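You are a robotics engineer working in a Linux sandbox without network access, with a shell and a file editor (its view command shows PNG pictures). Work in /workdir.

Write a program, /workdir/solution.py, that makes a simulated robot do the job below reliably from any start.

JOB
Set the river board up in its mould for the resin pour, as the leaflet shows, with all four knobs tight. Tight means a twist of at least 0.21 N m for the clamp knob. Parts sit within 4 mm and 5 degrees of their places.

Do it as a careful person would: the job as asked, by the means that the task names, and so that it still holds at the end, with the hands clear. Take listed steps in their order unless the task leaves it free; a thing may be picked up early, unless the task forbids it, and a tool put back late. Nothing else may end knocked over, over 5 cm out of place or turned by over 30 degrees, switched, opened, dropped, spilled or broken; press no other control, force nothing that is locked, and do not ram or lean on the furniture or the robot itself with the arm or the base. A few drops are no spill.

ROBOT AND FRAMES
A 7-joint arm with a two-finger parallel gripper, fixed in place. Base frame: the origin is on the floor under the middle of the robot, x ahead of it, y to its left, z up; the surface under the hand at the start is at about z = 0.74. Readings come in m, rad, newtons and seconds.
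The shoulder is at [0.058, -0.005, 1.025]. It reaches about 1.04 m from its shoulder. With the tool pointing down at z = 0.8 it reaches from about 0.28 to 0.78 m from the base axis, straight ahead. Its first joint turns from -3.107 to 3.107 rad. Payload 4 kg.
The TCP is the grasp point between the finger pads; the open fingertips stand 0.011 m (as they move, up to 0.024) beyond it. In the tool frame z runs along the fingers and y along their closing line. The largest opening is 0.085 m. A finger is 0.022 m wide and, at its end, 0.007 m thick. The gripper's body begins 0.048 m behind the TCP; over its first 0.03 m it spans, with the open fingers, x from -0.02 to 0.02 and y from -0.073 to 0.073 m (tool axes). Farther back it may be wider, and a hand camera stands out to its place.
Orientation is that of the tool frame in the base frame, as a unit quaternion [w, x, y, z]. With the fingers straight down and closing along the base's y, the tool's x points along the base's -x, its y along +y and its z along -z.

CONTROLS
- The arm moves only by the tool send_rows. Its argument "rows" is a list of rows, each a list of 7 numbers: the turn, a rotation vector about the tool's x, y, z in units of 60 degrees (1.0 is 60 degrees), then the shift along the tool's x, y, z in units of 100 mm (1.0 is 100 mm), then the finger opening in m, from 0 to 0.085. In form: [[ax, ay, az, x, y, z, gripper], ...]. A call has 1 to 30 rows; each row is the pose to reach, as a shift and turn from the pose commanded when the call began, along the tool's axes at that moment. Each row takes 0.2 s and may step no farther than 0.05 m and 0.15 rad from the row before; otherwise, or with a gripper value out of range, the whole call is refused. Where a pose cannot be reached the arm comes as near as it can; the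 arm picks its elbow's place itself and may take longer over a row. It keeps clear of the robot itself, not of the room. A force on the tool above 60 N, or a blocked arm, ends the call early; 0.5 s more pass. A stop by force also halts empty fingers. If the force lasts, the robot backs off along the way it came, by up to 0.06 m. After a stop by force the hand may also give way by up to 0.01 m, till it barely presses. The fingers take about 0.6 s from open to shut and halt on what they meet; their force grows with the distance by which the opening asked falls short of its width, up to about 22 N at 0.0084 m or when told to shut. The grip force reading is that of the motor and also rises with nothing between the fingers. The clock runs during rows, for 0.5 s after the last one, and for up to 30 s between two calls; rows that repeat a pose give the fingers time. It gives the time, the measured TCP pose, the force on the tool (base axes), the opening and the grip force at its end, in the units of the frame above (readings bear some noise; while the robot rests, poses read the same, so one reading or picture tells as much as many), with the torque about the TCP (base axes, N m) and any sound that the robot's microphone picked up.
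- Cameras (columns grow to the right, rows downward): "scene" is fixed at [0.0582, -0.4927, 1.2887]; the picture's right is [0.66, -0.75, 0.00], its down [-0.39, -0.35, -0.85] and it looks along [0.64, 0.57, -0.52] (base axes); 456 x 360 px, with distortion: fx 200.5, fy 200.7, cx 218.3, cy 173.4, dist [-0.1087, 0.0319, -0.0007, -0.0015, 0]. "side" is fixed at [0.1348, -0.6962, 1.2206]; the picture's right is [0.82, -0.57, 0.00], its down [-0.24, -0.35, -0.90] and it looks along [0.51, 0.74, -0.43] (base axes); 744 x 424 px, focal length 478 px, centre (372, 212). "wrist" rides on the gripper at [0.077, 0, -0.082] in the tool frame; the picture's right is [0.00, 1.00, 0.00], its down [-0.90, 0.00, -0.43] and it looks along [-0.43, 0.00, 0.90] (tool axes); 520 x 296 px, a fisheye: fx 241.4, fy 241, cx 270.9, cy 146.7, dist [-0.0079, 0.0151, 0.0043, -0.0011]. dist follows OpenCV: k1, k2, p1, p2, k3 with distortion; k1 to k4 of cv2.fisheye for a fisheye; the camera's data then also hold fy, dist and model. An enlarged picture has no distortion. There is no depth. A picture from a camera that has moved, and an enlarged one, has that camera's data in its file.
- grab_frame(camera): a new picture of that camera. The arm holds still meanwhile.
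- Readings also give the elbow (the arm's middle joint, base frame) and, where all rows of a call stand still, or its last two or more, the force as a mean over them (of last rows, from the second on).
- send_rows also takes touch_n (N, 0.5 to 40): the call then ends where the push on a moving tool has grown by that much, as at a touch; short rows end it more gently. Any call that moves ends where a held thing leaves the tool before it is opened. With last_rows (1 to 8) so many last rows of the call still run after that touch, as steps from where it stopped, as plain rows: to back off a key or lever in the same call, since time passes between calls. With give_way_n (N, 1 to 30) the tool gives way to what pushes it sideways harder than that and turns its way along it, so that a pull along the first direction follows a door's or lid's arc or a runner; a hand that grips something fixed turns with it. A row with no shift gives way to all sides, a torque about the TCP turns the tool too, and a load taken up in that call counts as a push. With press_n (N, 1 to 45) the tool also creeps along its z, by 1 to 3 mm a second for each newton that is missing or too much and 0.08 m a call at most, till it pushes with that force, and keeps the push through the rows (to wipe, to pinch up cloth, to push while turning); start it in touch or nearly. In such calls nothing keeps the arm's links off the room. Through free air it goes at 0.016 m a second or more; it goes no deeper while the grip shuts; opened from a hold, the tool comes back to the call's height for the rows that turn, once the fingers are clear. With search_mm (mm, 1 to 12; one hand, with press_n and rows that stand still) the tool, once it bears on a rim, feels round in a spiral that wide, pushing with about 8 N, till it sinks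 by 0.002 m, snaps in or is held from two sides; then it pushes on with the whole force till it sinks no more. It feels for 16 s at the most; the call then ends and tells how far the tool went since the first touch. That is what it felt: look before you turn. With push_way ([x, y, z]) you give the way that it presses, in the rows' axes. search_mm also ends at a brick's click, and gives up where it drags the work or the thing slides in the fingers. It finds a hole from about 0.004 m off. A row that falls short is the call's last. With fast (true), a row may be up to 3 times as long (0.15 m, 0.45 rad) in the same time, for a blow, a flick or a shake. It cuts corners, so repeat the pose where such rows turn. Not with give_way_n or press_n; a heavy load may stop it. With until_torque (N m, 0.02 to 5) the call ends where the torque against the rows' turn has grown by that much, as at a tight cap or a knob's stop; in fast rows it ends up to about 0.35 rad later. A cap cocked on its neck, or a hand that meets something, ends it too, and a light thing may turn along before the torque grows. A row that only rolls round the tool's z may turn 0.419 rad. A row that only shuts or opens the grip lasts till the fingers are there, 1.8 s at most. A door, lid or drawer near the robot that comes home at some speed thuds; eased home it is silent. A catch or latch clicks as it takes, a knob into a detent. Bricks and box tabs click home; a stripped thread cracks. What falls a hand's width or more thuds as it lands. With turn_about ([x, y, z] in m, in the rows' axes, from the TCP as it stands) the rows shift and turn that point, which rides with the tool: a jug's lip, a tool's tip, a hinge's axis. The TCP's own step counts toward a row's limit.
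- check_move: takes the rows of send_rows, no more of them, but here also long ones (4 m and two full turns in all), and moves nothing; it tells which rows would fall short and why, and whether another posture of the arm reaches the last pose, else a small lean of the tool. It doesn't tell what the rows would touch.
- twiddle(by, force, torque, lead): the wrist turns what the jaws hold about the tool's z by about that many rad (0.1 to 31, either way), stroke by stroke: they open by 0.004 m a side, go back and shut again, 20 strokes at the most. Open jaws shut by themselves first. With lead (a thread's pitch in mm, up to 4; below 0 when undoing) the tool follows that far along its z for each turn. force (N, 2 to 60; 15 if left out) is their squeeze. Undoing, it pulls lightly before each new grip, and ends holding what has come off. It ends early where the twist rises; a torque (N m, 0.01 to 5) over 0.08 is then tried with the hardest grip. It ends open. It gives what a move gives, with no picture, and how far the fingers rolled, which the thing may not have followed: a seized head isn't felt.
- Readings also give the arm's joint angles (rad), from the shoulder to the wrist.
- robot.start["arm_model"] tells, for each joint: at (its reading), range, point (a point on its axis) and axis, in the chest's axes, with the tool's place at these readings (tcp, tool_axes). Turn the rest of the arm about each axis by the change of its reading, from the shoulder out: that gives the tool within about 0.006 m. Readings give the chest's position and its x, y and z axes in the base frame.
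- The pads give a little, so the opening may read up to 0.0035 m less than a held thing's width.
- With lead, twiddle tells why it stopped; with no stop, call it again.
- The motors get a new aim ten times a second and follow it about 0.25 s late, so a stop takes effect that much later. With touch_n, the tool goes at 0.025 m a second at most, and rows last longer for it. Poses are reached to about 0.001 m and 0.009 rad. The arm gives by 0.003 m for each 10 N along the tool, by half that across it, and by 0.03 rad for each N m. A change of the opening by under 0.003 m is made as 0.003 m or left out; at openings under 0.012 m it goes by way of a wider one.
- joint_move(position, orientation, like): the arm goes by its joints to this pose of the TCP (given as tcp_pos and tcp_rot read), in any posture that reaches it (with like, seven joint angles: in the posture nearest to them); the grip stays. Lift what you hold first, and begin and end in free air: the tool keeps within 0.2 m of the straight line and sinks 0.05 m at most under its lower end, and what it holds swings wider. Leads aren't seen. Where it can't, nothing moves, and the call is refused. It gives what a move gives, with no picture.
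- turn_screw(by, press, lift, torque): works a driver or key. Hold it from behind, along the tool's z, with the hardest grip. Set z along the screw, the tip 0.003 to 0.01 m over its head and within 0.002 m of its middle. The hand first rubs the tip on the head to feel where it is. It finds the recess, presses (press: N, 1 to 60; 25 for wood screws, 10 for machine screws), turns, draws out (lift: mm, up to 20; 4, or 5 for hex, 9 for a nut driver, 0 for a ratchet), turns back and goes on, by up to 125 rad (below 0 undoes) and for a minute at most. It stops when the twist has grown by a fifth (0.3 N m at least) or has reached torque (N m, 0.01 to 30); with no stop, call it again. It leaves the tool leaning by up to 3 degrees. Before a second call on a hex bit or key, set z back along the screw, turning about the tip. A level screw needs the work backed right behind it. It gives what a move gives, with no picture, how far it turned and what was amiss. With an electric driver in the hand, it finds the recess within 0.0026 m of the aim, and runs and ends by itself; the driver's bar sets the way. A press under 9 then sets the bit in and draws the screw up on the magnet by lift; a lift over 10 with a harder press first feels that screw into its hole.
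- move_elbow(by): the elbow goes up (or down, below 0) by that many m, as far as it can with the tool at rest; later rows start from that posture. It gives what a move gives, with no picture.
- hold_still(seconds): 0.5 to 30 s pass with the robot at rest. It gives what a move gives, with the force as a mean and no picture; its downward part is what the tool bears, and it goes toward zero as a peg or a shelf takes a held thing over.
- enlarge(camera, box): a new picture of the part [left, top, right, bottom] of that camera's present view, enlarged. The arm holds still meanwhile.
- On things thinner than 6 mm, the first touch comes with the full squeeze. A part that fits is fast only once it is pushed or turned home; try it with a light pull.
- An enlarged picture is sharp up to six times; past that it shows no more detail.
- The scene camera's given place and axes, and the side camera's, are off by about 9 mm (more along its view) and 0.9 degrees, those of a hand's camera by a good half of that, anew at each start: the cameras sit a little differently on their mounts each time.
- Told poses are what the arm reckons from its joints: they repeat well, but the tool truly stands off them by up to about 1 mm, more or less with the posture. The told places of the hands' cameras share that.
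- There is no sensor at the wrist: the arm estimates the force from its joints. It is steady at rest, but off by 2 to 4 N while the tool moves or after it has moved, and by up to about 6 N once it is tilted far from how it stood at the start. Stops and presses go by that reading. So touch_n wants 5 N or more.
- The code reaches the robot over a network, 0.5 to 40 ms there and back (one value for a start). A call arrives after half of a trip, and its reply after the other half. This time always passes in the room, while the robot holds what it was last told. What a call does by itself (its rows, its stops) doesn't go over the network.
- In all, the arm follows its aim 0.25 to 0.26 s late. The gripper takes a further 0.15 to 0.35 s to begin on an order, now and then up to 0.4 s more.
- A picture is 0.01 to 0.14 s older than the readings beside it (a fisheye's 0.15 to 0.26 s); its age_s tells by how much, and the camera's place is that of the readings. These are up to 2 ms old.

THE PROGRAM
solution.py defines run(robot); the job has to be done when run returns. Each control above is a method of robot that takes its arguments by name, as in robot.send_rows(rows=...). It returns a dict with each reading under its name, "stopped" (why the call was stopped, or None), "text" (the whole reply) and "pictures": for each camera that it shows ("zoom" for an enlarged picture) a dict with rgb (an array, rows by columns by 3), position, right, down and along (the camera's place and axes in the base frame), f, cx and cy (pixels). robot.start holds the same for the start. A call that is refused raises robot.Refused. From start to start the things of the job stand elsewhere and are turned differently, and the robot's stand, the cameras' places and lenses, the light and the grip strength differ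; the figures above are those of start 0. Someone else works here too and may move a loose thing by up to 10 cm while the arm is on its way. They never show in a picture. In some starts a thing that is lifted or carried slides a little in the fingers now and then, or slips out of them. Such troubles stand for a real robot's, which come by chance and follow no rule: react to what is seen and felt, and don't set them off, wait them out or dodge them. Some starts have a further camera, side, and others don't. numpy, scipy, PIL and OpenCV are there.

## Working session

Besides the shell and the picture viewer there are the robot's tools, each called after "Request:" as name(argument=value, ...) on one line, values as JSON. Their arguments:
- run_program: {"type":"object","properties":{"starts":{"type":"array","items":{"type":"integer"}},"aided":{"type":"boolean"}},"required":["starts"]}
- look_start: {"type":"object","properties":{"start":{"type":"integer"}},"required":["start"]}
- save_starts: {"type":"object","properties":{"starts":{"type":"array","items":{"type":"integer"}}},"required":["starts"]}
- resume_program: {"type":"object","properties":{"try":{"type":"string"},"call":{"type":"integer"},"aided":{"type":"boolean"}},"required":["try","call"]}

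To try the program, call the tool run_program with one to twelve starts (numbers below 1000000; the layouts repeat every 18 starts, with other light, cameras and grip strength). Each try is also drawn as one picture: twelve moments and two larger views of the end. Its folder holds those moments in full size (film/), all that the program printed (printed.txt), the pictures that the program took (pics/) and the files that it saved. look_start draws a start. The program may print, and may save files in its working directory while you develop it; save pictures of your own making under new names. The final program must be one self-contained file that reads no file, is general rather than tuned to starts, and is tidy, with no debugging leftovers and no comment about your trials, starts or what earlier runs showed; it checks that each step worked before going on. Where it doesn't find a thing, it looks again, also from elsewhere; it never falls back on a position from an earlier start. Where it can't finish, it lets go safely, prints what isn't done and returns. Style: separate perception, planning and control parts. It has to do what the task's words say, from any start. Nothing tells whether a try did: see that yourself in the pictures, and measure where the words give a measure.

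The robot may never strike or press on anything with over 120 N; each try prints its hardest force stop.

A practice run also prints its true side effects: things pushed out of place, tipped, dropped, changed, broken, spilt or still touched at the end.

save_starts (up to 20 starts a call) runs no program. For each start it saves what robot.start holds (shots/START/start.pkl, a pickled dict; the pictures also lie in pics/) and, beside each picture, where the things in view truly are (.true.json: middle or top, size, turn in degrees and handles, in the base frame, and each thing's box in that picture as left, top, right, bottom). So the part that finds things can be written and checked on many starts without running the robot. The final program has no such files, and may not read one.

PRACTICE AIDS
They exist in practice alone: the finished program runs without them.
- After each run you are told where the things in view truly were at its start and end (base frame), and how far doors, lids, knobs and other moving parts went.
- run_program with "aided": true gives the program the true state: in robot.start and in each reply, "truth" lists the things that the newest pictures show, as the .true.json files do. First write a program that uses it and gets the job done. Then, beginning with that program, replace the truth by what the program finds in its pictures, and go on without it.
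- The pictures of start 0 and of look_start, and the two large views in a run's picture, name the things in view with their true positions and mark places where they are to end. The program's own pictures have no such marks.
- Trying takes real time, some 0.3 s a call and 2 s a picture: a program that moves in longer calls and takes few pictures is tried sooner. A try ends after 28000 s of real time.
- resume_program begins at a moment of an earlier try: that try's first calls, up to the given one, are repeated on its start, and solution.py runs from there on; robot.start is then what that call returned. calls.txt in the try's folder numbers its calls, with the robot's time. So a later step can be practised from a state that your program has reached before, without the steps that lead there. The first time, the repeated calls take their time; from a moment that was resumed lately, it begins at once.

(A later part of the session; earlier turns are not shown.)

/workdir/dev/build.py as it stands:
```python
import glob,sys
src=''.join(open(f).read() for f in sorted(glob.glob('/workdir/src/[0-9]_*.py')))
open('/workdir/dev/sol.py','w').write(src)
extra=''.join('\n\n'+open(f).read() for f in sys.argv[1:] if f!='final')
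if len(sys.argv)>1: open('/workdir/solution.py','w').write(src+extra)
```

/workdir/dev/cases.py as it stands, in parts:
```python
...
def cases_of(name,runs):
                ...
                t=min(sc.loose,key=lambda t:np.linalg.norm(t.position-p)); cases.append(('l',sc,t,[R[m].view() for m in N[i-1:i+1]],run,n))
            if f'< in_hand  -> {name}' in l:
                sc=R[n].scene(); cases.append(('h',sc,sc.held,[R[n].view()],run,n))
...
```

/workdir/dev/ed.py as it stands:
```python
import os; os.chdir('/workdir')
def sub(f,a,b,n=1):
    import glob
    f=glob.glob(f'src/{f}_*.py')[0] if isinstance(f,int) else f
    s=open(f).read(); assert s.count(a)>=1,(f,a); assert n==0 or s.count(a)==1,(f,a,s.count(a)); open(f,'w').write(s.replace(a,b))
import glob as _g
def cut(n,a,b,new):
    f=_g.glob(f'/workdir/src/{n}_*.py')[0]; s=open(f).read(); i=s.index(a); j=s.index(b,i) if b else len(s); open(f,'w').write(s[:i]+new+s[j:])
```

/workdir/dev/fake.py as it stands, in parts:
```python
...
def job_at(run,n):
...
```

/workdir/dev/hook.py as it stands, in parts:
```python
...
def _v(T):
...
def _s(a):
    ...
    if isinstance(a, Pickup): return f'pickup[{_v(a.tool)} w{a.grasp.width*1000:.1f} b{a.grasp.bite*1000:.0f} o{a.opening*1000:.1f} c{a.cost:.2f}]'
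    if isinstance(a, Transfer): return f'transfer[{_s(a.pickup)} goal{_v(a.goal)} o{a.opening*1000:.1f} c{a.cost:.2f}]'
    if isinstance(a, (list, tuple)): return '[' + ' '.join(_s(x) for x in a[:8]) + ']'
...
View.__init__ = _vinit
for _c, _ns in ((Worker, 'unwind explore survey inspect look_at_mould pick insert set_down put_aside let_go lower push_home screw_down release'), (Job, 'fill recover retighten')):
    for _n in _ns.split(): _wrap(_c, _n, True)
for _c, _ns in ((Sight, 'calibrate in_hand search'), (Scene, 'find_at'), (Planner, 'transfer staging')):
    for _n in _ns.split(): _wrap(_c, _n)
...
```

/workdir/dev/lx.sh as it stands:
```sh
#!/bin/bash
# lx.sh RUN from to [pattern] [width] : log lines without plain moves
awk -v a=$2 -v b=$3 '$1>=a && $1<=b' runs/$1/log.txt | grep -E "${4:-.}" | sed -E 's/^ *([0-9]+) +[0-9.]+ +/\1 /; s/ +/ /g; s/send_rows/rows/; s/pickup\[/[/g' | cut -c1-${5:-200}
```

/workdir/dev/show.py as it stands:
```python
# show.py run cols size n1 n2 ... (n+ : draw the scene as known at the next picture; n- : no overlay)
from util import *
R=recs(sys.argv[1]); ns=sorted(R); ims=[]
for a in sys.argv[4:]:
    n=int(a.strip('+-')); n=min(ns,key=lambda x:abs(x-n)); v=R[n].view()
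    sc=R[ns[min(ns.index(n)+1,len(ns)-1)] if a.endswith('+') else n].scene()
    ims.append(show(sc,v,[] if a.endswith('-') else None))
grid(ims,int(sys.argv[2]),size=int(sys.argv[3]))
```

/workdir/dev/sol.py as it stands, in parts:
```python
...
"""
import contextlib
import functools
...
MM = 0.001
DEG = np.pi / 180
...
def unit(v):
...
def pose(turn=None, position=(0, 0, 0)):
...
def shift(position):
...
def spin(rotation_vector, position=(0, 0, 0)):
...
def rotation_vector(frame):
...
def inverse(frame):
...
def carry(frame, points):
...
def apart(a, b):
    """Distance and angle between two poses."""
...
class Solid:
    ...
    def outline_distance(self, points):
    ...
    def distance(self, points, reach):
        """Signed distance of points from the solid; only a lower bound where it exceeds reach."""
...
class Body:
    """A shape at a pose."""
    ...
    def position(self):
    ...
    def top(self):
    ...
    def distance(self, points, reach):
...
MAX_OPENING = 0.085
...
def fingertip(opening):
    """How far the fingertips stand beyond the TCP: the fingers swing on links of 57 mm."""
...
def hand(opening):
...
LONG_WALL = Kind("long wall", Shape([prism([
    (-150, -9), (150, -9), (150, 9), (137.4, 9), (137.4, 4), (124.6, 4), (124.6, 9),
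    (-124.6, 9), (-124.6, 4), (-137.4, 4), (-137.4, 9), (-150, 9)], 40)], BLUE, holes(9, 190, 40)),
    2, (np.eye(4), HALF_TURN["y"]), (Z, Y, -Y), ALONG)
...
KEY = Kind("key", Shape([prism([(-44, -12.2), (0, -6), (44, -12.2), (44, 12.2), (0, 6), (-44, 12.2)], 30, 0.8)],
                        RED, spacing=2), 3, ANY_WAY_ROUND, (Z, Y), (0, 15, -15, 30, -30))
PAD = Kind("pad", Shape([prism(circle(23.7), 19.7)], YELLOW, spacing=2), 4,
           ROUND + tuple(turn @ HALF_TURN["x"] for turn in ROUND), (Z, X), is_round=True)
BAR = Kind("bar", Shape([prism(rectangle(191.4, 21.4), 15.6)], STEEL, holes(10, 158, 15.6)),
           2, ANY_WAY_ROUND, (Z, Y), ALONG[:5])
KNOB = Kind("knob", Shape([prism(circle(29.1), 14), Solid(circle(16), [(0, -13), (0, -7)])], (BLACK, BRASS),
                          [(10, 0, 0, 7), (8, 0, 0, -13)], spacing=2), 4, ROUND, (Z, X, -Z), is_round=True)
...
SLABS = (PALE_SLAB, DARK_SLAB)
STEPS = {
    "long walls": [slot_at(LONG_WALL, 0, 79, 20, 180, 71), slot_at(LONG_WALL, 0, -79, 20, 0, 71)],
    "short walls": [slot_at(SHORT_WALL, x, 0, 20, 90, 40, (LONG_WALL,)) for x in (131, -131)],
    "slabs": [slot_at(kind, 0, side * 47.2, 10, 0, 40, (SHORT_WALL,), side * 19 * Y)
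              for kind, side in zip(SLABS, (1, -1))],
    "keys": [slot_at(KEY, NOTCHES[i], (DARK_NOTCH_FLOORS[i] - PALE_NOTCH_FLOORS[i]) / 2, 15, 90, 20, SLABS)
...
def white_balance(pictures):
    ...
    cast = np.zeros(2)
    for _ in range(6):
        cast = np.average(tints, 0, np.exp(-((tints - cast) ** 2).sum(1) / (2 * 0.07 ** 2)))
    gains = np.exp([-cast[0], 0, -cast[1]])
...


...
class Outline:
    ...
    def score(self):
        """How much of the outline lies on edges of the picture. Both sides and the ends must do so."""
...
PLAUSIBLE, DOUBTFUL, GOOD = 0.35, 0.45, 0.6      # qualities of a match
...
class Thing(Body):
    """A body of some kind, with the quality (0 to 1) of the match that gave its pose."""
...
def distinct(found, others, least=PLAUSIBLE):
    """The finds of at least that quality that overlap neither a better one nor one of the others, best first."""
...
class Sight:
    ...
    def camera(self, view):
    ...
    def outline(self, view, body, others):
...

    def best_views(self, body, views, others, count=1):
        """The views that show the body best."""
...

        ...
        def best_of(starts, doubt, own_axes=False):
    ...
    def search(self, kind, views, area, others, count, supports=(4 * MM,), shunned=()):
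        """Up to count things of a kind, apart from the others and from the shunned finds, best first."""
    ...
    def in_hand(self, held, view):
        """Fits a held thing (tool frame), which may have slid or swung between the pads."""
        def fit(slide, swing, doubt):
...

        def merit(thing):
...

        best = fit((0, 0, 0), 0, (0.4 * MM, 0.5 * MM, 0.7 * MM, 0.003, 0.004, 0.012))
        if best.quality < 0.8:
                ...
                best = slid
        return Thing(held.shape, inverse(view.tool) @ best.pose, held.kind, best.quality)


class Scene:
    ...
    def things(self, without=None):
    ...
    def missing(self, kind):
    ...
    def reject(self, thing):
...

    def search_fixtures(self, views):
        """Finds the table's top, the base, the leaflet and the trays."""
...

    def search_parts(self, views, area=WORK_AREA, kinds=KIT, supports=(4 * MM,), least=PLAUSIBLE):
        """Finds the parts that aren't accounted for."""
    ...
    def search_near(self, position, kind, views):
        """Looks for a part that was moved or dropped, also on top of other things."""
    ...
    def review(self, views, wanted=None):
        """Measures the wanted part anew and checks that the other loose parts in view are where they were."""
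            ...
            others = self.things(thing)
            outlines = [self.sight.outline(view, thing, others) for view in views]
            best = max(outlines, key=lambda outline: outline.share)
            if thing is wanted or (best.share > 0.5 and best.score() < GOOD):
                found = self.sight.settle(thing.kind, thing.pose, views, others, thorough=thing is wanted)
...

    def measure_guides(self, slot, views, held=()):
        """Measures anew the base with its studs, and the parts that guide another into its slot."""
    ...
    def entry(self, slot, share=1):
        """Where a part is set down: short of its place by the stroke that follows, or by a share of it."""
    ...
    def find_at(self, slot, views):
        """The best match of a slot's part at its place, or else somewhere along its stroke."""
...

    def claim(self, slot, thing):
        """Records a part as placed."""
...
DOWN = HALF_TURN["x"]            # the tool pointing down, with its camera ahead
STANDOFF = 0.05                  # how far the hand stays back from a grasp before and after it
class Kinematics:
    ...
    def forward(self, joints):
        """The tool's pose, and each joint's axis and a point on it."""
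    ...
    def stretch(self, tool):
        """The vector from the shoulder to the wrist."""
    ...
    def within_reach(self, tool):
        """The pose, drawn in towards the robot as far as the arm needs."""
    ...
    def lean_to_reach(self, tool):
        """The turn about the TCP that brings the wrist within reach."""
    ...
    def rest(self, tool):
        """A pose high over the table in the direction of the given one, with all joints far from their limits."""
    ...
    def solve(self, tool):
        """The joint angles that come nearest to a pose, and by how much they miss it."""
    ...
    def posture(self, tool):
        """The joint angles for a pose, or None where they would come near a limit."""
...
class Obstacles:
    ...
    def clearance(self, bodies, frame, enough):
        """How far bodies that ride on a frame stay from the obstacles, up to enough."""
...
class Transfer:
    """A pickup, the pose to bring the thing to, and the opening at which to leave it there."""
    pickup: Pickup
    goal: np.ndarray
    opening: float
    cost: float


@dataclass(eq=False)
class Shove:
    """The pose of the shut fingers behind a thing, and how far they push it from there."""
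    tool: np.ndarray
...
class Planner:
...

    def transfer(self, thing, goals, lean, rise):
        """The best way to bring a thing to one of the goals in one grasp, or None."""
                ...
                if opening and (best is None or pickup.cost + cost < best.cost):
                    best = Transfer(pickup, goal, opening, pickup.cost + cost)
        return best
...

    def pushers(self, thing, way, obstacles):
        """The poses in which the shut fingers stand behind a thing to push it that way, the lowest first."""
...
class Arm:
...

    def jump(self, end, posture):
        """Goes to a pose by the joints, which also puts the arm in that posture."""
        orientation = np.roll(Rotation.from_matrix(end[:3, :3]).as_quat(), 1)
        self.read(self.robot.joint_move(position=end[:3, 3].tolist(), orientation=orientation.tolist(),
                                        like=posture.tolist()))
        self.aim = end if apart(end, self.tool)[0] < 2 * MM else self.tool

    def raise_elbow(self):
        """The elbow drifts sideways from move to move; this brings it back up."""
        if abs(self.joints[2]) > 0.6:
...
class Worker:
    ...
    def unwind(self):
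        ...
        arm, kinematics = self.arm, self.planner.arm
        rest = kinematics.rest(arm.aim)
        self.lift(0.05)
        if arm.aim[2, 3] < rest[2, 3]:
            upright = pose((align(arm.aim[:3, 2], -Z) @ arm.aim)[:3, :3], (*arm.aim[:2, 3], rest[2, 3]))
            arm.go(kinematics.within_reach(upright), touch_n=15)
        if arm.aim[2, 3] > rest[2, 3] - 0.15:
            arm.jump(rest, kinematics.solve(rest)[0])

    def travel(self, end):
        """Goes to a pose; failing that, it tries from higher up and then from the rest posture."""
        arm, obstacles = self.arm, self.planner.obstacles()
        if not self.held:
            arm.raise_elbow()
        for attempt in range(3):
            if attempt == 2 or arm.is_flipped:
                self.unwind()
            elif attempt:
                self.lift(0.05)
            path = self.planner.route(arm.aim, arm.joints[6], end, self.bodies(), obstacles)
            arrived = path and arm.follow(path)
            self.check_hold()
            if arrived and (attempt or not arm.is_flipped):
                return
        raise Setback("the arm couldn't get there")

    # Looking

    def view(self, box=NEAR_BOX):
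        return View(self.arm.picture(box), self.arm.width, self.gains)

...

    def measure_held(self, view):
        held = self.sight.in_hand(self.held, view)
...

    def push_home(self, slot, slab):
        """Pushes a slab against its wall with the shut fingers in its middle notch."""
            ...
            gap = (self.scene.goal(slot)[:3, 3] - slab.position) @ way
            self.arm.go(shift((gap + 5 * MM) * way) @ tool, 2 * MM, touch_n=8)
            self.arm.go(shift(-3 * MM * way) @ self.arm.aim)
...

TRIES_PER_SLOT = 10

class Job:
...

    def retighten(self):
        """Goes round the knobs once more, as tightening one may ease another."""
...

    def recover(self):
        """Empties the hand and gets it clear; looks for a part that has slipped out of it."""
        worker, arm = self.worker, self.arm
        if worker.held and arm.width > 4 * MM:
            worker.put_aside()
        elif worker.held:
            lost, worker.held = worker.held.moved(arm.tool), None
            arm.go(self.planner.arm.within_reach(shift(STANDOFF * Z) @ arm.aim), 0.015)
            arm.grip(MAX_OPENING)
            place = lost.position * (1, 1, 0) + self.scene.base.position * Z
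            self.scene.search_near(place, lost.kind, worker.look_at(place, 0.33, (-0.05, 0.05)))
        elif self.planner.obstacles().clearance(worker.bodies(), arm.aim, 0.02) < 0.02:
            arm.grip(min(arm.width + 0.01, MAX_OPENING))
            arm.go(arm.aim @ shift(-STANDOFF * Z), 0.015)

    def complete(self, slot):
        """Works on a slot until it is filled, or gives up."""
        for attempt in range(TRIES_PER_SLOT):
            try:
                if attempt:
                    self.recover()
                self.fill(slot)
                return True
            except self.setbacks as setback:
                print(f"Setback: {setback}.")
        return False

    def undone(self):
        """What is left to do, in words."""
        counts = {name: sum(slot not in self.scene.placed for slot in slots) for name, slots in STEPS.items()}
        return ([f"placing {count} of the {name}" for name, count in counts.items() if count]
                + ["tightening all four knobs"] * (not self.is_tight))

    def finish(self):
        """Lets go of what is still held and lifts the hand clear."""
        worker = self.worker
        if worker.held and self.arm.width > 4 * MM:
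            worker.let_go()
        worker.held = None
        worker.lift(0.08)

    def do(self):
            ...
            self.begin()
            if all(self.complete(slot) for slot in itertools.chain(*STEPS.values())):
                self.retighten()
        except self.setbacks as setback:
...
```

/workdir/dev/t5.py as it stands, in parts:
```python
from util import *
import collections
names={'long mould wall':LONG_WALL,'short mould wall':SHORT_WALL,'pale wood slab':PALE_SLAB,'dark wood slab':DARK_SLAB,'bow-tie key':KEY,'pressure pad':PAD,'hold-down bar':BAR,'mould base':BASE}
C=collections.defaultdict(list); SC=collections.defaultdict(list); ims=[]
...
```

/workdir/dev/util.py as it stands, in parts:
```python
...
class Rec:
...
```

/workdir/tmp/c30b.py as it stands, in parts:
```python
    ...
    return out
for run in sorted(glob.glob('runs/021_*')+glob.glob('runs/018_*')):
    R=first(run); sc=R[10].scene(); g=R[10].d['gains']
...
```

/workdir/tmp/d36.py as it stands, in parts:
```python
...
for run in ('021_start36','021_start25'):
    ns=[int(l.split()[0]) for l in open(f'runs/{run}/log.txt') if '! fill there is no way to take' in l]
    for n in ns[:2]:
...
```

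```bash
cd /workdir; cat > tmp/e3.py <<'E'
import sys; sys.path.insert(0,'dev')
from ed import *
sub(5,'''class Shove:
    """The pose of the shut fingers behind a thing, and how far they push it from there."""''','''class Drag:
    """The pose of the shut fingers on top of a thing, and how far they slide it from there."""''')
cut(5,'''    def pushers(self''',None,'''    def touches(self, thing, heading, obstacles):
        """The poses in which the shut fingers rest on top of a thing, from its middle outwards."""
        cloud = thing.cloud()
        for along, aside, yaw in itertools.product(sorted({0, *thing.kind.holds}, key=abs), (0, 4, -4), (0, 90, 180, 270)):
            spot = carry(shift(thing.position) @ heading, np.array([along, aside, 0]) * MM)
            spot[2] = cloud[np.linalg.norm((cloud - spot)[:, :2], axis=1) < 9 * MM, 2].max(initial=0)
            lean = self.arm.lean_to_reach(shift(spot + (fingertip(0) + STANDOFF) * Z) @ DOWN)
            tool = shift(spot) @ lean @ heading @ spin(yaw * DEG * Z) @ DOWN @ shift(-fingertip(0) * Z)
            if self.arm.posture(tool) is not None and all(
                    obstacles.clearance(hand(0), shift(rise * Z) @ tool, MM) >= MM for rise in (0, 0.02, STANDOFF)):
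                yield tool

    def drag(self, thing, ups):
        """A slide that takes a hemmed-in thing to where it can be gripped, or at least elsewhere; or None."""
        around, lift = self.obstacles(thing), 2 * MM * Z
        heading = spin(np.arctan2(thing.pose[1, 0], thing.pose[0, 0]) * Z)
        slack = around.clearance([thing], shift(lift), 0) - 1.5 * MM
        tools = list(itertools.islice(self.touches(thing, heading, around), 4))

        def is_clear(tool, stroke):
            return (around.clearance([thing], shift(stroke + lift), 0) > slack
                    and around.clearance(hand(0), shift(stroke) @ tool, MM) > 0
                    and self.arm.posture(shift(stroke) @ tool) is not None
                    and cv2.pointPolygonTest(self.scene.sight.top, (thing.position + stroke)[:2].tolist(), True) > 0.03)

        def cost(drag):
            moved, length = thing.moved(shift(drag.stroke)), np.linalg.norm(drag.stroke)
            onward = next(self.pickups(moved, ups, 61 * DEG, self.obstacles(thing, [moved])), None)
            return onward[0].cost + 10 * length if onward else 50 - length

        options = []
        for turn in range(0, 360, 45) if tools and thing.top - thing.bottom < 0.06 else ():
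            strokes = np.outer(np.arange(1, 13) * 0.01, (heading @ spin(turn * DEG * Z))[:3, 0])
            runs = [[Drag(tool, stroke) for stroke in itertools.takewhile(functools.partial(is_clear, tool), strokes)]
                    for tool in tools]
            options += max(runs, key=len)[::-3]
        return min(options, key=cost, default=None)
''')

# control
cut(6,'''    def jump(self, end, posture):''','''    def raise_elbow''','''    def jump(self, end, posture):
        """Goes to a pose by the joints, which also puts the arm in that posture, if the robot can do that."""
        orientation = np.roll(Rotation.from_matrix(end[:3, :3]).as_quat(), 1)
        with contextlib.suppress(self.robot.Refused):
            self.read(self.robot.joint_move(position=end[:3, 3].tolist(), orientation=orientation.tolist(),
                                            like=posture.tolist()))
            self.aim = end if apart(end, self.tool)[0] < 2 * MM else self.tool

''')
cut(6,'''        rest = kinematics.rest(arm.aim)
''','''    # Looking''','''        rest = kinematics.rest(arm.aim)
        self.lift(max((kinematics.stretch(rest) - kinematics.stretch(arm.aim))[2], 0.05))
        first, last = arm.joints, kinematics.solve(rest)[0]
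        postures = np.linspace(first, last, int(np.abs(last - first)[:6].max() / 0.7) + 2)[1:]
        frames = [kinematics.forward(joints)[0] for joints in postures]
        obstacles = self.planner.obstacles()
        if all(obstacles.clearance(self.bodies(), frame, 0.05) >= 0.05 for frame in frames):
            for frame, joints in zip(frames, postures):
                arm.jump(frame, joints)

    def travel(self, end):
        """Goes to a pose; failing that, it tries from higher up and then from the rest posture."""
        arm, planner, obstacles = self.arm, self.planner, self.planner.obstacles()
        if not self.held:
            arm.raise_elbow()
        for attempt in range(3):
            if attempt == 2 or arm.is_flipped:
                self.unwind()
            elif attempt:
                self.lift(0.05)
            trip = arm.aim, arm.joints[6], end, self.bodies(), obstacles
            path = planner.route(*trip) or planner.detour(*trip)
            arrived = path and arm.follow(path)
            self.check_hold()
            if arrived and (attempt or not arm.is_flipped):
                return
        raise Setback("the arm couldn't get there")

''')
sub(6,'''    def measure_held(self, view):''','''    def drag(self, thing, plan):
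        """Slides a thing along with the shut fingers pressing on its top."""
        arm = self.arm
        arm.grip(0)
        self.travel(shift(STANDOFF * Z) @ plan.tool)
        arm.go(shift(8 * MM * Z) @ plan.tool, 0.02)
        arm.go(shift(-6 * MM * Z) @ plan.tool, 2 * MM, touch_n=6)
        arm.send([arm.aim] * 2 + line(arm.aim, shift(plan.stroke) @ arm.aim, 7 * MM), press_n=8)
        thing.pose = shift((arm.tool - plan.tool)[:3, 3] * (1, 1, 0)) @ thing.pose
        arm.aim = arm.tool
        self.lift(STANDOFF)

    def measure_held(self, view):''')
cut(6,'''        for _ in range(6):
            goal = scene.entry(slot) @ like''','''    def push_home''','''        for _ in range(5):
            goal = scene.entry(slot) @ like
            tool, hover = goal @ inverse(self.held.pose), shift(hover_height(slot) * Z)
            side = np.copysign(1, tool[:3, 1] @ (scene.base.position - goal[:3, 3])) * tool[:3, 1]
            self.travel(self.planner.arm.within_reach(shift(0.03 * side + 0.012 * Z) @ hover @ tool))
            view = self.view()
            self.measure_held(view)
            scene.measure_guides(slot, [view], [self.held.moved(view.tool)])
            tool = self.tool_for(scene.entry(slot) @ like)
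            if not self.planner.allows(tool, self.arm.width):
                raise Setback(f"the {slot.kind.name} has shifted too far in the fingers")
            self.arm.go(self.planner.arm.within_reach(hover @ tool))
            if self.lower(tool, slot.entry) > seat:
                self.arm.feel_in(10, 3)
                self.measure_held(self.view())
            if self.held.moved(self.arm.tool).top - Body(slot.kind.shape, goal).top < max(seat, min(slot.entry / 3, 0.01)):
                return
            self.arm.go(shift((hover @ tool - self.arm.aim)[2, 3] * Z) @ self.arm.aim, 0.012)
        raise Setback(f"the {slot.kind.name} didn't go in")

''')
sub(6,"shift((gap + 5 * MM) * way)","shift((gap + 6.5 * MM) * way)")
sub(5,'''    def transfer(self, thing''','''    def allows(self, tool, width):
        """Whether the arm can take a pose, and the hand finds room there."""
        joints, _ = self.arm.solve(tool)
        return (0.15 < joints[5] < 1.95 and np.linalg.norm(self.arm.stretch(tool)) < self.arm.reach + 4 * MM
                and self.obstacles().clearance(hand(width), tool, 0) > -1.5 * MM)

    def transfer(self, thing''')

# scene
sub(4,'''    def search_fixtures(self, views):''','''    def readmit(self):
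        """Gives the better of the rejected finds another chance, where a part is still missing."""
        for thing in distinct(self.rejected, self.loose + list(self.placed.values()), DOUBTFUL):
            if self.missing(thing.kind) > 0:
                self.rejected.remove(thing)
                self.loose.append(replace(thing, setbacks=0))

    def is_on_mould(self, thing):
        return self.base.shape.solids[0].outline_distance(carry(inverse(self.base.pose), thing.position[None]))[0] < 0

    def search_fixtures(self, views):''')
sub(4,'''    def claim(self, slot, thing):''','''    def audit(self, views):
        """Checks the placed parts that nothing holds fast; one that has been shifted counts as loose again."""
        for slot, part in list(self.placed.items()):
            outlines = [self.sight.outline(view, part, self.things(part)) for view in views]
            best = max(outlines, key=lambda outline: outline.share)
            if part.kind in (*SLABS, PAD) and best.share > 0.5 and best.score() < GOOD:
                found = self.find_at(slot, views)
                if self.is_home(slot, found):
                    self.claim(slot, found)
                else:
                    del self.placed[slot]
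                    self.search_near(part.position, part.kind, views)

    def is_home(self, slot, thing):
        shortfall = self.shortfall(slot, thing)
        return shortfall is not None and shortfall < 2.5 * MM

    def claim(self, slot, thing):''')
E
python tmp/e3.py; sed -i 's/P.shove/P.drag/' tmp/d36.py; python tmp/d36.py
```

```text
021_start36 478 (664.6 -86.9 752.4 | -0.9 -0.1 97.2) [0. 1. 0.] ('(664.6 -86.9 788.1 | -0.9 0.0 180.0)', array([-119.985,    1.91 ,    0.   ])) 9.0s
    tool(-27.8 21.1 -0.0 | -30.0 0.0 90.0) b14 o21 goal(500.0 -180.0 843.7 | 180.0 -90.0 0.0) c11.11
021_start36 484 (664.9 -88.7 751.1 | -0.9 -0.0 89.9) [0. 1. 0.] ('(664.9 -88.7 786.0 | -0.9 0.0 180.0)', array([-119.984,    1.987,    0.   ])) 3.2s
    tool(-20.0 24.3 0.0 | -0.0 0.0 90.0) b11 o38 goal(560.0 420.0 758.7 | 90.0 0.0 90.0) c6.30
021_start25 591 (503.3 -124.1 756.8 | -0.6 -0.2 6.2) [0. 0. 1.] ('(503.3 -124.1 789.7 | -0.6 0.0 180.0)', array([ -0.311, -29.998,   0.   ])) 5.8s
    tool(0.0 0.0 19.1 | 0.0 0.0 180.0) b13 o30 goal(400.0 440.0 747.8 | 60.0 0.0 0.0) c2.76
021_start25 591 (508.5 -94.4 754.3 | -0.7 -0.1 -29.6) [0. 0. 1.] ('(508.5 -94.4 790.5 | -0.7 0.0 180.0)', array([-119.992,    1.374,    0.   ])) 10.8s
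    tool(-20.0 0.0 24.1 | 0.0 0.0 180.0) b8 o30 goal(400.0 440.0 747.8 | 60.0 0.0 0.0) c4.57
021_start25 597 (503.3 -124.1 756.8 | -0.6 -0.2 6.2) [0. 0. 1.] ('(503.3 -124.1 789.7 | -0.6 0.0 180.0)', array([ -0.311, -29.998,   0.   ])) 3.8s
    tool(0.0 0.0 19.1 | 0.0 0.0 180.0) b13 o30 goal(400.0 440.0 747.8 | 60.0 0.0 0.0) c2.76
021_start25 597 (508.8 -91.6 755.0 | -0.7 0.0 -14.2) [0. 0. 1.] ('(508.8 -91.6 789.4 | -0.7 0.0 180.0)', array([-119.99 ,    1.533,    0.   ])) 7.3s
    tool(-20.0 0.0 19.1 | 0.0 0.0 180.0) b13 o30 goal(400.0 440.0 747.8 | 60.0 0.0 0.0) c3.71/workdir/tmp/d36.py:14: UserWarning: Gimbal lock detected. Setting third angle to zero since it is not possible to uniquely determine all angles.
  keep=t.pose; t.pose=shift(s.stroke)@t.pose; print('   ',ptr(P.staging(t,ups))); t.pose=keep
```

```bash
cd /workdir; cat > tmp/e4.py <<'E'
import sys; sys.path.insert(0,'dev')
from ed import *
cut(4,'''        best = fit((0, 0, 0), 0, (0.4''','''        return Thing(held.shape, inverse(view.tool) @ best.pose''','''        def best_of(slides, swings):
            return max((fit(np.array(slide) * MM, swing, (2 * MM, 0.7 * MM, 3 * MM, 0.005, 0.04, 0.012))
                        for swing in swings for slide in slides), key=merit)

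        best = fit((0, 0, 0), 0, (0.4 * MM, 0.5 * MM, 0.7 * MM, 0.003, 0.004, 0.012))
        if best.quality < 0.8:
            slid = best_of(((0, 0, 0), (0, 0, 7), (8, 0, 3), (-8, 0, 3)), (0, 7, -7, 15, -15, 25, -25))
            ray = unit(best.position - self.camera(view)[:3, 3])      # one view tells little about a shift along it
            if merit(slid) > best.quality + 0.08 + min(40 * abs((slid.position - best.position) @ ray), 0.17):
                best = slid
        if best.quality < 0.55:
            slid = best_of([-drop * view.tool[2, :3] for drop in (7, 14, 21, 28)], (0, 10, -10, 20, -20, 35, -35))
            if slid.quality > max(best.quality + 0.15, 0.55):
                best = slid
''')
cut(7,'''TRIES_PER_SLOT = 10''','''    def retighten''','''TRIES_PER_SLOT = 14


class Job:
    """Fills the mould's slots in the leaflet's order."""

    def __init__(self, robot):
        self.worker = Worker(robot)
        self.scene, self.planner, self.arm = self.worker.scene, self.worker.planner, self.worker.arm
        self.setbacks = (Setback, robot.Refused)
        self.surveys, self.is_tight = 0, False

    def begin(self):
        self.scene.search_parts(self.worker.explore())

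    def look_around(self):
        """Surveys the table anew, each time from other places."""
        self.surveys += 1
        if self.surveys % 3 == 0:
            self.scene.readmit()
        views = self.worker.survey((-1) ** self.surveys * 4 * (self.surveys % 5))
        self.scene.review(views)
        self.scene.search_parts(views)

    def choose(self, kind):
        """A loose part of that kind, as measured from close by, and the views that show it.
        One that lies on the mould is in the way, so it goes first."""
        for _ in range(6):
            parts = [thing for thing in self.scene.loose if thing.kind is kind]
            if not parts:
                self.look_around()
                continue
            part = max(parts, key=lambda thing: (thing.quality + 0.3 * upward(thing)[2] - 0.2 * thing.setbacks
                                                 + self.scene.is_on_mould(thing)))
            with self.blaming(part, is_doubtful=True):
                views = self.worker.inspect(part, (0, 60, -60)[part.setbacks % 3])
            if part in self.scene.loose:
                return part, views
            self.scene.reject(part)
        raise Setback(f"no {kind.name} was found")

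    @contextlib.contextmanager
    def blaming(self, part, is_doubtful):
        """Counts a setback against a find; a doubtful one is given up after three of them."""
        try:
            yield
        except Setback:
            part.setbacks += 1
            if is_doubtful and part.setbacks >= 3:
                self.scene.reject(part)
            raise

    def plan_for(self, slot, part):
        """The next thing to do with a part: bring it to its slot, set it down more handily, or drag it free."""
        planner, up = self.planner, upward(part)
        goals, ups = [self.scene.entry(slot) @ turn for turn in slot.kind.same], (*next_rests(up), up)
        plan = ((part.setbacks % 3 == 2 and planner.drag(part, ups))
                or (up[2] > 0 and planner.transfer(part, goals, 30 * DEG, hover_height(slot)))
                or planner.staging(part, ups) or planner.drag(part, ups))
        if not plan:
            raise Setback(f"there is no way to take the {part.kind.name}")
        return plan

    def bring(self, slot):
        """Brings a part into the slot, in as many moves as that needs. Returns the part as it was left."""
        worker, scene = self.worker, self.scene
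        part, views = self.choose(slot.kind)
        for _ in range(8):
            if scene.shortfall(slot, part) is not None:
                scene.loose.remove(part)
                return part
            with self.blaming(part, is_doubtful=part.quality < GOOD):
                plan = self.plan_for(slot, part)
                if isinstance(plan, Drag):
                    worker.drag(part, plan)
                    part.setbacks = 0
                else:
                    worker.pick(part, plan.pickup, views)
            if worker.held and plan.is_final:
                worker.insert(slot, plan)
                return worker.release(plan.opening)
            if worker.held:
                part = worker.set_down(plan.goal, plan.opening)
            views = worker.inspect(part)
            if part not in scene.loose:
                part, views = self.choose(slot.kind)
        raise Setback(f"the {slot.kind.name} couldn't be turned the right way up")

    def fill(self, slot):
        """Brings a part to its slot, pushes or screws it home if it needs that, and checks it."""
        worker, scene = self.worker, self.scene
        part = self.bring(slot)
        is_there, is_fast = True, slot.kind is not KNOB
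        for heading in (0, 60, -60):
            if is_there and slot.kind is KNOB:
                is_fast = worker.screw_down(slot, part)
            elif is_there and slot.kind in SLABS:
                worker.push_home(slot, part)
            views = worker.look_at_mould(heading)
            scene.measure_guides(slot, views, [part])
            part = scene.find_at(slot, views)
            if is_fast and scene.is_home(slot, part):
                scene.claim(slot, part)
                return scene.audit(views)
            is_there = scene.shortfall(slot, part) is not None
            if not is_there and part.quality > GOOD:
                break
        scene.search_near(part.position, slot.kind, views)
        raise Setback(f"the {slot.kind.name} doesn't sit fast in its place")

''')
cut(7,'''    def recover(self):''','''    def undone''','''    def recover(self):
        """Empties the hand and gets it clear; looks for a part that has slipped out of it, and at what
        that may have shifted."""
        worker, arm, scene = self.worker, self.arm, self.scene
        if worker.held and arm.width > 4 * MM:
            worker.put_aside()
        elif worker.held:
            lost, worker.held = worker.held.moved(arm.tool), None
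            worker.lift(STANDOFF)
            arm.grip(MAX_OPENING)
            place = lost.position * (1, 1, 0) + scene.base.position * Z
            scene.search_near(place, lost.kind, worker.look_at(place, 0.33, (-0.05, 0.05)))
        else:
            if self.planner.obstacles().clearance(worker.bodies(), arm.aim, 0.02) < 0.02:
                arm.grip(min(arm.width + 0.01, MAX_OPENING))
                arm.go(arm.aim @ shift(-STANDOFF * Z), 0.015)
            return
        scene.audit(worker.look_at_mould())

    def empty_slots(self):
        return [slot for slot in itertools.chain(*STEPS.values()) if slot not in self.scene.placed]

    def assemble(self):
        """Works on the first empty slot until none is left. False if one of them keeps failing."""
        tries, is_troubled = collections.Counter(), False
        while self.empty_slots():
            tries[self.empty_slots()[0]] += 1
            if max(tries.values()) > TRIES_PER_SLOT:
                return False
            try:
                if is_troubled:
                    self.recover()
                self.fill(self.empty_slots()[0])
                is_troubled = False
            except self.setbacks as setback:
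                print(f"Setback: {setback}.")
                is_troubled = True
        return True

''')
sub(7,'''            if all(self.complete(slot) for slot in itertools.chain(*STEPS.values())):
''','''            if self.assemble():
''')
sub(1,'import contextlib','import collections\nimport contextlib')
cut(4,'''    def readmit(self):''','''    def is_on_mould''','''    def readmit(self):
        """Forgets what was rejected, and takes the better finds back where a part is still missing."""
        for thing in distinct(self.rejected, [*self.loose, *self.placed.values()], DOUBTFUL):
            if self.missing(thing.kind) > 0:
                self.loose.append(replace(thing, setbacks=0))
        self.rejected = []

''')
sub(5,'''    """A pickup, the pose to bring the thing to, and the opening at which to leave it there."""
    pickup: Pickup
    goal: np.ndarray
    opening: float
    cost: float
''','''    """A pickup, the pose to bring the thing to (its slot, if final), and the opening at which to leave it there."""
    pickup: Pickup
    goal: np.ndarray
    opening: float
    cost: float
    is_final: bool = False
''')
sub(5,"best = Transfer(pickup, goal, opening, pickup.cost + cost)","best = Transfer(pickup, goal, opening, pickup.cost + cost, is_final=True)")
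E
python tmp/e4.py; python - <<'E'
s=open('/workdir/dev/hook.py').read()
s=s.replace("'unwind explore survey inspect look_at_mould pick insert","'unwind explore survey inspect look_at_mould pick drag insert")
s=s.replace("(Planner, 'transfer staging')","(Planner, 'transfer staging drag')")
s=s.replace("    if isinstance(a, Transfer)","    if isinstance(a, Drag): return f'drag[{_v(a.tool)} {(a.stroke*1000).round()}]'\n    if isinstance(a, Transfer)")
open('/workdir/dev/hook.py','w').write(s)
E
cat > tmp/ihall.py <<'E'
# all in-hand pictures whose logged quality was poor: what does the present in_hand make of them
import sys,re; sys.path.insert(0,'dev')
from util import *
ims=[]
for run in sorted(glob.glob('runs/021_*')+glob.glob('runs/018_*')):
    L=[(int(l.split()[0]),float(re.search(r'q([\d.]+)',l.split(')')[1]).group(1))) for l in open(run+'/log.txt') if '< in_hand' in l]
    L=[(n,q) for n,q in L if q<0.56]
    if not L: continue
    R=recs(run[5:]); out=[]
    for n,q in L[:8]:
        v=R[n].view(); sc=R[n].scene(); h=sc.sight.in_hand(sc.held,v)
        d=(h.position-sc.held.position)*1000; a=rotation_vector(h.pose@inverse(sc.held.pose))[1]/DEG
        big=np.linalg.norm(d)>5 or abs(a)>6
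        out.append(f'{n}:{h.kind.name[:5]} {q:.2f}'+(f'>{h.quality:.2f}({d[0]:.0f},{d[2]:.0f},{a:.0f})' if big else ''))
        if big and h.quality>q+0.1: sc.held=h; t=Thing(h.shape,v.tool@h.pose,h.kind); im=draw(v,[sc.sight.outline(v,t,[t])],1.5)[200:,150:600].copy(); cv2.putText(im,f'{run[5:]} {n}',(5,20),0,0.7,(0,0,255),2); ims.append(im)
    print(run[5:],*out,flush=True)
grid(ims,5,size=400)
E
timeout 570 python tmp/ihall.py
```

```text
018_start19 522:pad 0.51 633:pad 0.38
018_start20 347:pad 0.55
018_start22 316:pad 0.54 344:pad 0.49
018_start23 182:pale  0.54 339:pad 0.55
018_start24 320:pad 0.47 348:pad 0.55
018_start28 315:pad 0.55
018_start29 319:pad 0.55
018_start32 548:pad 0.55
021_start21 301:key 0.44 326:pad 0.46 355:pad 0.52 387:pad 0.51
021_start25 110:short 0.36>0.61(0,19,1) 116:short 0.28>0.71(-2,25,-4) 120:short 0.36>0.63(-0,19,1) 126:short 0.43>0.61(-1,7,-31) 130:short 0.38 136:short 0.42>0.67(-1,9,-12) 140:short 0.45>0.62(-0,15,-4) 146:short 0.48
021_start26 86:long  0.54 433:pad 0.55
021_start27 57:long  0.35 329:pad 0.52 542:knob 0.53
021_start30 131:long  0.53 160:short 0.52 305:key 0.23 309:key 0.42>0.69(-1,-4,-9) 316:key 0.12 320:key 0.32 327:key 0.14 331:key 0.21
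021_start35 363:pad 0.54
021_start45 58:long  0.49
021_start49 181:short 0.53 192:short 0.31
021_start52 89:long  0.52 359:pad 0.50
```

View /workdir/tmp/m.png

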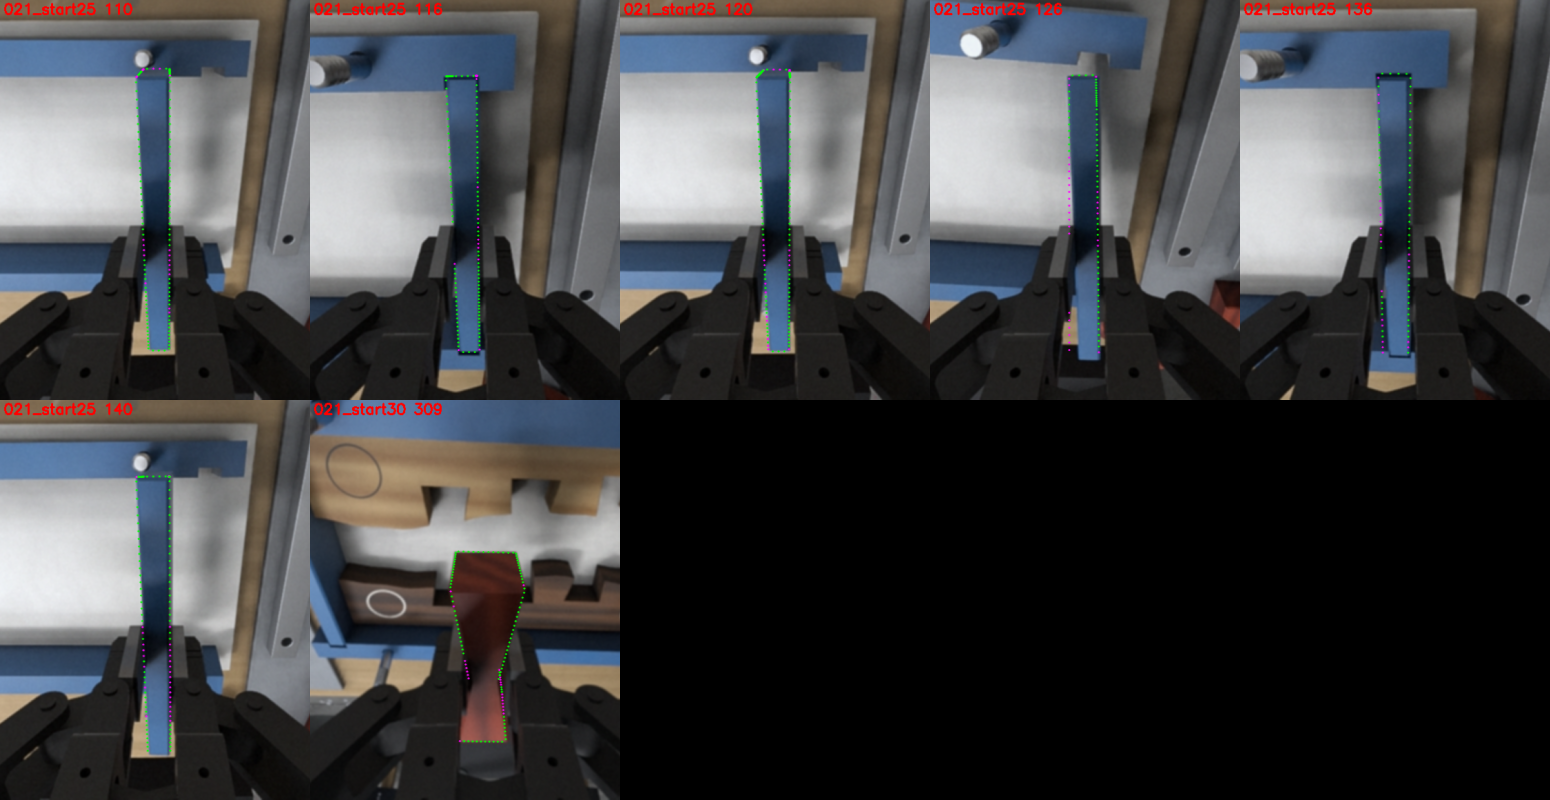

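```bash
cd /workdir; python - <<'E'
import sys; sys.path.insert(0,'dev')
from ed import *
sub(6,"for _ in range(5):\n            goal","for _ in range(4):\n            goal")
E
cat > tmp/aud.py <<'E'
import sys,re; sys.path.insert(0,'dev')
from fake import *
def parse(s):
    a,b=s.split('|'); return pose(Rotation.from_euler('ZYX',np.array(b.split(),float),degrees=True).as_matrix(),np.array(a.split(),float)/1000)
for run in sorted(glob.glob('runs/'+sys.argv[1]+'_*')):
    R=recs(run[5:]); ns=sorted(R); out=[]; st=R[ns[0]].d['start']; ins=False; na=nl=0; t0=time.time()
    for l in open(run+'/log.txt'):
        n=int(l.split()[0]) if l.split() and l.split()[0].isdigit() else 0
        if '> insert' in l: ins=True
        if '> set_down' in l or '> release' in l: ins=False
        if ins and '> lower' in l:
            r=R[max(x for x in ns if x<=n)]; P=Planner(st,r.scene()); T=parse(re.search(r'\[\((.*?)\)',l).group(1)); nl+=1
            if not P.allows(T,r.d['width']): out.append(f'{n}:NOT({r.scene().held.kind.name},{P.obstacles().clearance(hand(r.d["width"]),T,0.005)*1000:.1f},q6 {P.arm.solve(T)[0][5]:.2f})')
        if '< find_at' in l:
            later=[x for x in ns if x>n]
            if not later: continue
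            sc=R[later[0]].scene(); V=[R[x].view() for x in [x for x in ns if x<=n][-2:]]; before=dict(sc.placed); sc.search_near=lambda *a:None
            sc.audit(V); na+=1
            for s,t in before.items():
                if s not in sc.placed: out.append(f'{n}:LOST({t.kind.name}{(s.pose[:2,3]*1000).round()})')
                elif apart(sc.placed[s].pose,t.pose)[0]>1*MM: out.append(f'{n}:mv({t.kind.name[:4]},{apart(sc.placed[s].pose,t.pose)[0]*1000:.1f})')
    print(run[5:],nl,na,'%.0fs'%(time.time()-t0),*out[:10],flush=True)
E
(timeout 570 python tmp/aud.py 018 > tmp/aud18.txt 2>&1 &) ; timeout 560 python tmp/aud.py 021 2>&1 | cut -c1-300; sleep 10; cut -c1-300 tmp/aud18.txt
```

```text
021_start21 19 18 10s
021_start25 19 13 2s
021_start26 20 18 3s
021_start27 19 18 7s
021_start30 32 10 4s 346:LOST(pale slab[ 0. 47.]) 352:LOST(pale slab[ 0. 47.]) 358:LOST(pale slab[ 0. 47.]) 376:NOT(key,-3.0,q6 0.61) 386:NOT(key,-3.2,q6 0.59) 396:NOT(key,-3.2,q6 0.59) 406:NOT(key,-3.1,q6 0.41) 416:NOT(key,-3.1,q6 0.41) 426:NOT(key,-2.6,q6 0.41) 468:NOT(key,-3.2,q6 0.58)
021_start31 1 1 0s
021_start33 19 18 3s
021_start35 20 19 5s
021_start36 14 14 2s
021_start45 19 20 7s
021_start49 5 2 0s 165:NOT(short wall,5.0,q6 -0.24) 175:NOT(short wall,5.0,q6 -0.24) 186:NOT(short wall,5.0,q6 -0.53)
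021_start52 19 18 3s
018_start19 20 21 7s
018_start20 19 22 9s 650:mv(pale,1.1) 729:mv(pale,1.0)
018_start22 19 19 8s 452:LOST(pad[-95. -47.])
018_start23 19 18 8s
018_start24 19 18 7s
018_start26 20 21 7s 508:LOST(pad[95. 47.]) 508:LOST(pad[ 95. -47.]) 516:LOST(pad[95. 47.]) 516:mv(pad,1.1) 524:mv(pad,1.0)
018_start27 17 16 5s
```

```bash
cd /workdir; cat tmp/aud18.txt | tail -5 | cut -c1-200; python - <<'E'
import sys; sys.path.insert(0,'dev')
from ed import *
cut(4,'''        """Checks the placed parts that nothing''','''    def is_home''','''        """Checks the slabs and pads that no key or bar holds yet; one that has been shifted counts as loose again."""
        holders = [part for part in self.placed.values() if part.kind in (KEY, BAR)]
        for slot, part in list(self.placed.items()):
            if part.kind not in (*SLABS, PAD) or any(other.distance(part.cloud(), 0.01).min() < 3 * MM for other in holders):
                continue
            best = self.sight.best_outline(views, part, self.things(part))
            if best.share > 0.5 and best.score() < GOOD:
                found = self.find_at(slot, views)
                if self.is_home(slot, found):
                    self.claim(slot, found)
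                else:
                    del self.placed[slot]
                    self.search_near(part.position, part.kind, views)

''')
sub(4,'''            outlines = [self.sight.outline(view, thing, others) for view in views]
            best = max(outlines, key=lambda outline: outline.share)
''','''            best = self.sight.best_outline(views, thing, others)
''')
sub(4,'''    def best_views(self''','''    def best_outline(self, views, body, others):
        return max((self.outline(view, body, others) for view in views), key=lambda outline: outline.share)

    def best_views(self''')
E
sed -i "s/glob.glob('runs\/'+sys.argv\[1\]+'_\*')/sum([glob.glob('runs\/'+a+'*') for a in sys.argv[1:]],[])/" tmp/aud.py; python tmp/aud.py 018_start22 018_start26 | cut -c1-200
dev/lx.sh 021_start31 84 104 '(<|>|!|joint)' 200
cat > tmp/d31.py <<'E'
import sys; sys.path.insert(0,'dev')
import warnings; warnings.simplefilter('ignore')
from fake import *
J,F=job_at('021_start31',94); P=J.planner; W=J.worker
t=max((t for t in J.scene.loose if t.kind is LONG_WALL),key=lambda t:t.top); print(v6(t.pose))
slot=J.empty_slots()[0]; p=J.plan_for(slot,t); end=t.pose@p.pickup.tool@shift(-STANDOFF*Z); print(v6(F.T),v6(end))
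trip=F.T,W.arm.joints[6],end,hand(p.pickup.opening),P.obstacles()
t0=time.time(); print(P.route(*trip) is not None); d=P.detour(*trip); print(time.time()-t0)
for f in (d or [])[::4]: print(v6(f),round(trip[4].clearance(trip[3],f,0.1),3),P.arm.solve(f)[0].round(1))
E
python tmp/d31.py
```

```text
018_start28 20 21 7s 464:LOST(pad[95. 47.]) 464:LOST(pad[ 95. -47.]) 470:LOST(pad[95. 47.]) 470:LOST(pad[ 95. -47.])
018_start29 19 18 3s
018_start31 1 1 0s
018_start32 19 18 11s
018_start34 20 18 4s
018_start22 19 19 1s 452:LOST(pad[-95. -47.])
018_start26 20 21 2s 508:LOST(pad[95. 47.]) 508:LOST(pad[ 95. -47.]) 516:LOST(pad[95. 47.]) 516:mv(pad,1.1) 524:mv(pad,1.0)
85 < lower -> 0.0003 
85 > release [0.0500] 
87 > inspect [long wall(480.4 -320.1 890.4 | 125.9 -89.8 84.1)q0.67] 
94 < staging long wall(480.1 -319.0 890.8 | 94.4 89.9 61.0)q0.52 -> transfer[[(-17.2 0.0 17.2 | 0.0 -45.0 180.0) w18.0 b31 o40.0 c3.80] goal(780.0 -200.0 760.0 | 30.0 0.0 0.0) o28.0 c5.20] 1.1s
94 > pick [long wall(480.1 -319.0 890.8 | 94.4 89.9 61.0)q0.52 [(-17.2 0.0 17.2 | 0.0 -45.0 180.0) w18.0 b31 o40.0 c3.80] [v91 v94]] 
96 > unwind [] 
98 . joint_move 0 (397.1 -305.8 1119.9 | -41.9 0.0 -179.9) w40.3 F [-0.1 1.1 -0.6] q [-0. 1.2 1.6 0. ] 
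98 ! pick the arm couldn't get there
98 ! fill the arm couldn't get there
98 > recover [] 
98 > fill [slot long wall[ 0. -79.]] 
98 > inspect [long wall(480.1 -319.0 890.8 | 94.4 89.9 61.0)q0.52 60] 
104 < staging long wall(480.0 -319.4 890.3 | -132.2 90.0 -165.5)q0.63 -> transfer[[(-17.2 0.0 17.2 | 0.0 -45.0 180.0) w18.0 b31 o40.0 c3.80] goal(780.0 -200.0 760.0 | 30.0 0.0 0.0) o28.0 c5.21] 1.1s
104 > pick [long wall(480.0 -319.4 890.3 | -132.2 90.0 -165.5)q0.63 [(-17.2 0.0 17.2 | 0.0 -45.0 180.0) w18.0 b31 o40.0 c3.80] [v101 v104]] 
(480.4 -320.1 890.4 | 125.9 -89.8 84.1)
(410.2 -316.4 1108.5 | -36.9 -12.0 180.0) (522.8 -295.5 939.4 | 29.8 45.0 179.8)
False
0.05589175224304199
(414.7 -308.8 1109.8 | -36.3 -10.7 -179.9) 0.059 [-0.7  0.2  0.   1.4 -0.   1.3  0.1]
(430.6 -277.4 1114.9 | -34.2 -5.3 -179.7) 0.065 [-0.7  0.3  0.   1.3 -0.   1.5  0.1]
(442.8 -245.1 1120.0 | -32.2 0.0 180.0) 0.08 [-0.6  0.3  0.   1.2 -0.   1.6  0. ]
(355.5 -205.4 1282.7 | -17.8 8.8 173.9) 0.1 [-0.5  0.3  0.   0.7  0.2  2.2  0.3]
(352.7 -207.5 1284.5 | -4.2 19.4 171.1) 0.1 [-0.4  0.4  0.   0.7  0.4  2.3  0.6]
(385.3 -225.6 1215.8 | 9.7 30.9 171.9) 0.1 [-0.3  0.5  0.   0.8  0.5  2.2  0.7]
(462.8 -264.1 1057.2 | 25.4 42.3 177.5) 0.015 [-0.3  0.8  0.   0.9  0.5  2.   0.8]
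```

```bash
cd /workdir; for a in "018_start22 440 460" "018_start26 495 530" "018_start28 455 475"; do dev/lx.sh $a '(find_at|> fill|! fill)' 150; done; python dev/show.py 018_start22 2 520 449 452; cp tmp/m.png tmp/a.png; python dev/show.py 018_start26 2 520 505 508; python -c "
import cv2,numpy as np; cv2.imwrite('tmp/m.png',np.vstack([cv2.imread('tmp/a.png'),cv2.imread('tmp/m.png')]))"
```

```text
452 < find_at slot bar[95. 0.] -> bar(529.6 84.5 807.6 | -0.1 0.1 -0.2)q0.64 
452 > fill [slot bar[-95. 0.]] 
508 < find_at slot bar[95. 0.] -> bar(580.9 83.8 815.3 | -1.5 -1.2 -0.0)q0.54 
516 < find_at slot bar[95. 0.] -> bar(581.3 83.3 816.0 | -2.3 -0.6 -0.2)q0.48 
524 < find_at slot bar[95. 0.] -> bar(581.1 84.9 815.2 | -0.6 -1.1 -0.1)q0.53 
524 ! fill the bar doesn't sit fast in its place
524 > fill [slot bar[95. 0.]] 
464 < find_at slot bar[95. 0.] -> bar(428.9 -17.8 809.7 | -1.5 0.1 -0.0)q0.25 
470 < find_at slot bar[95. 0.] -> bar(429.9 -16.2 817.6 | -2.6 -0.5 -0.3)q0.50 
```

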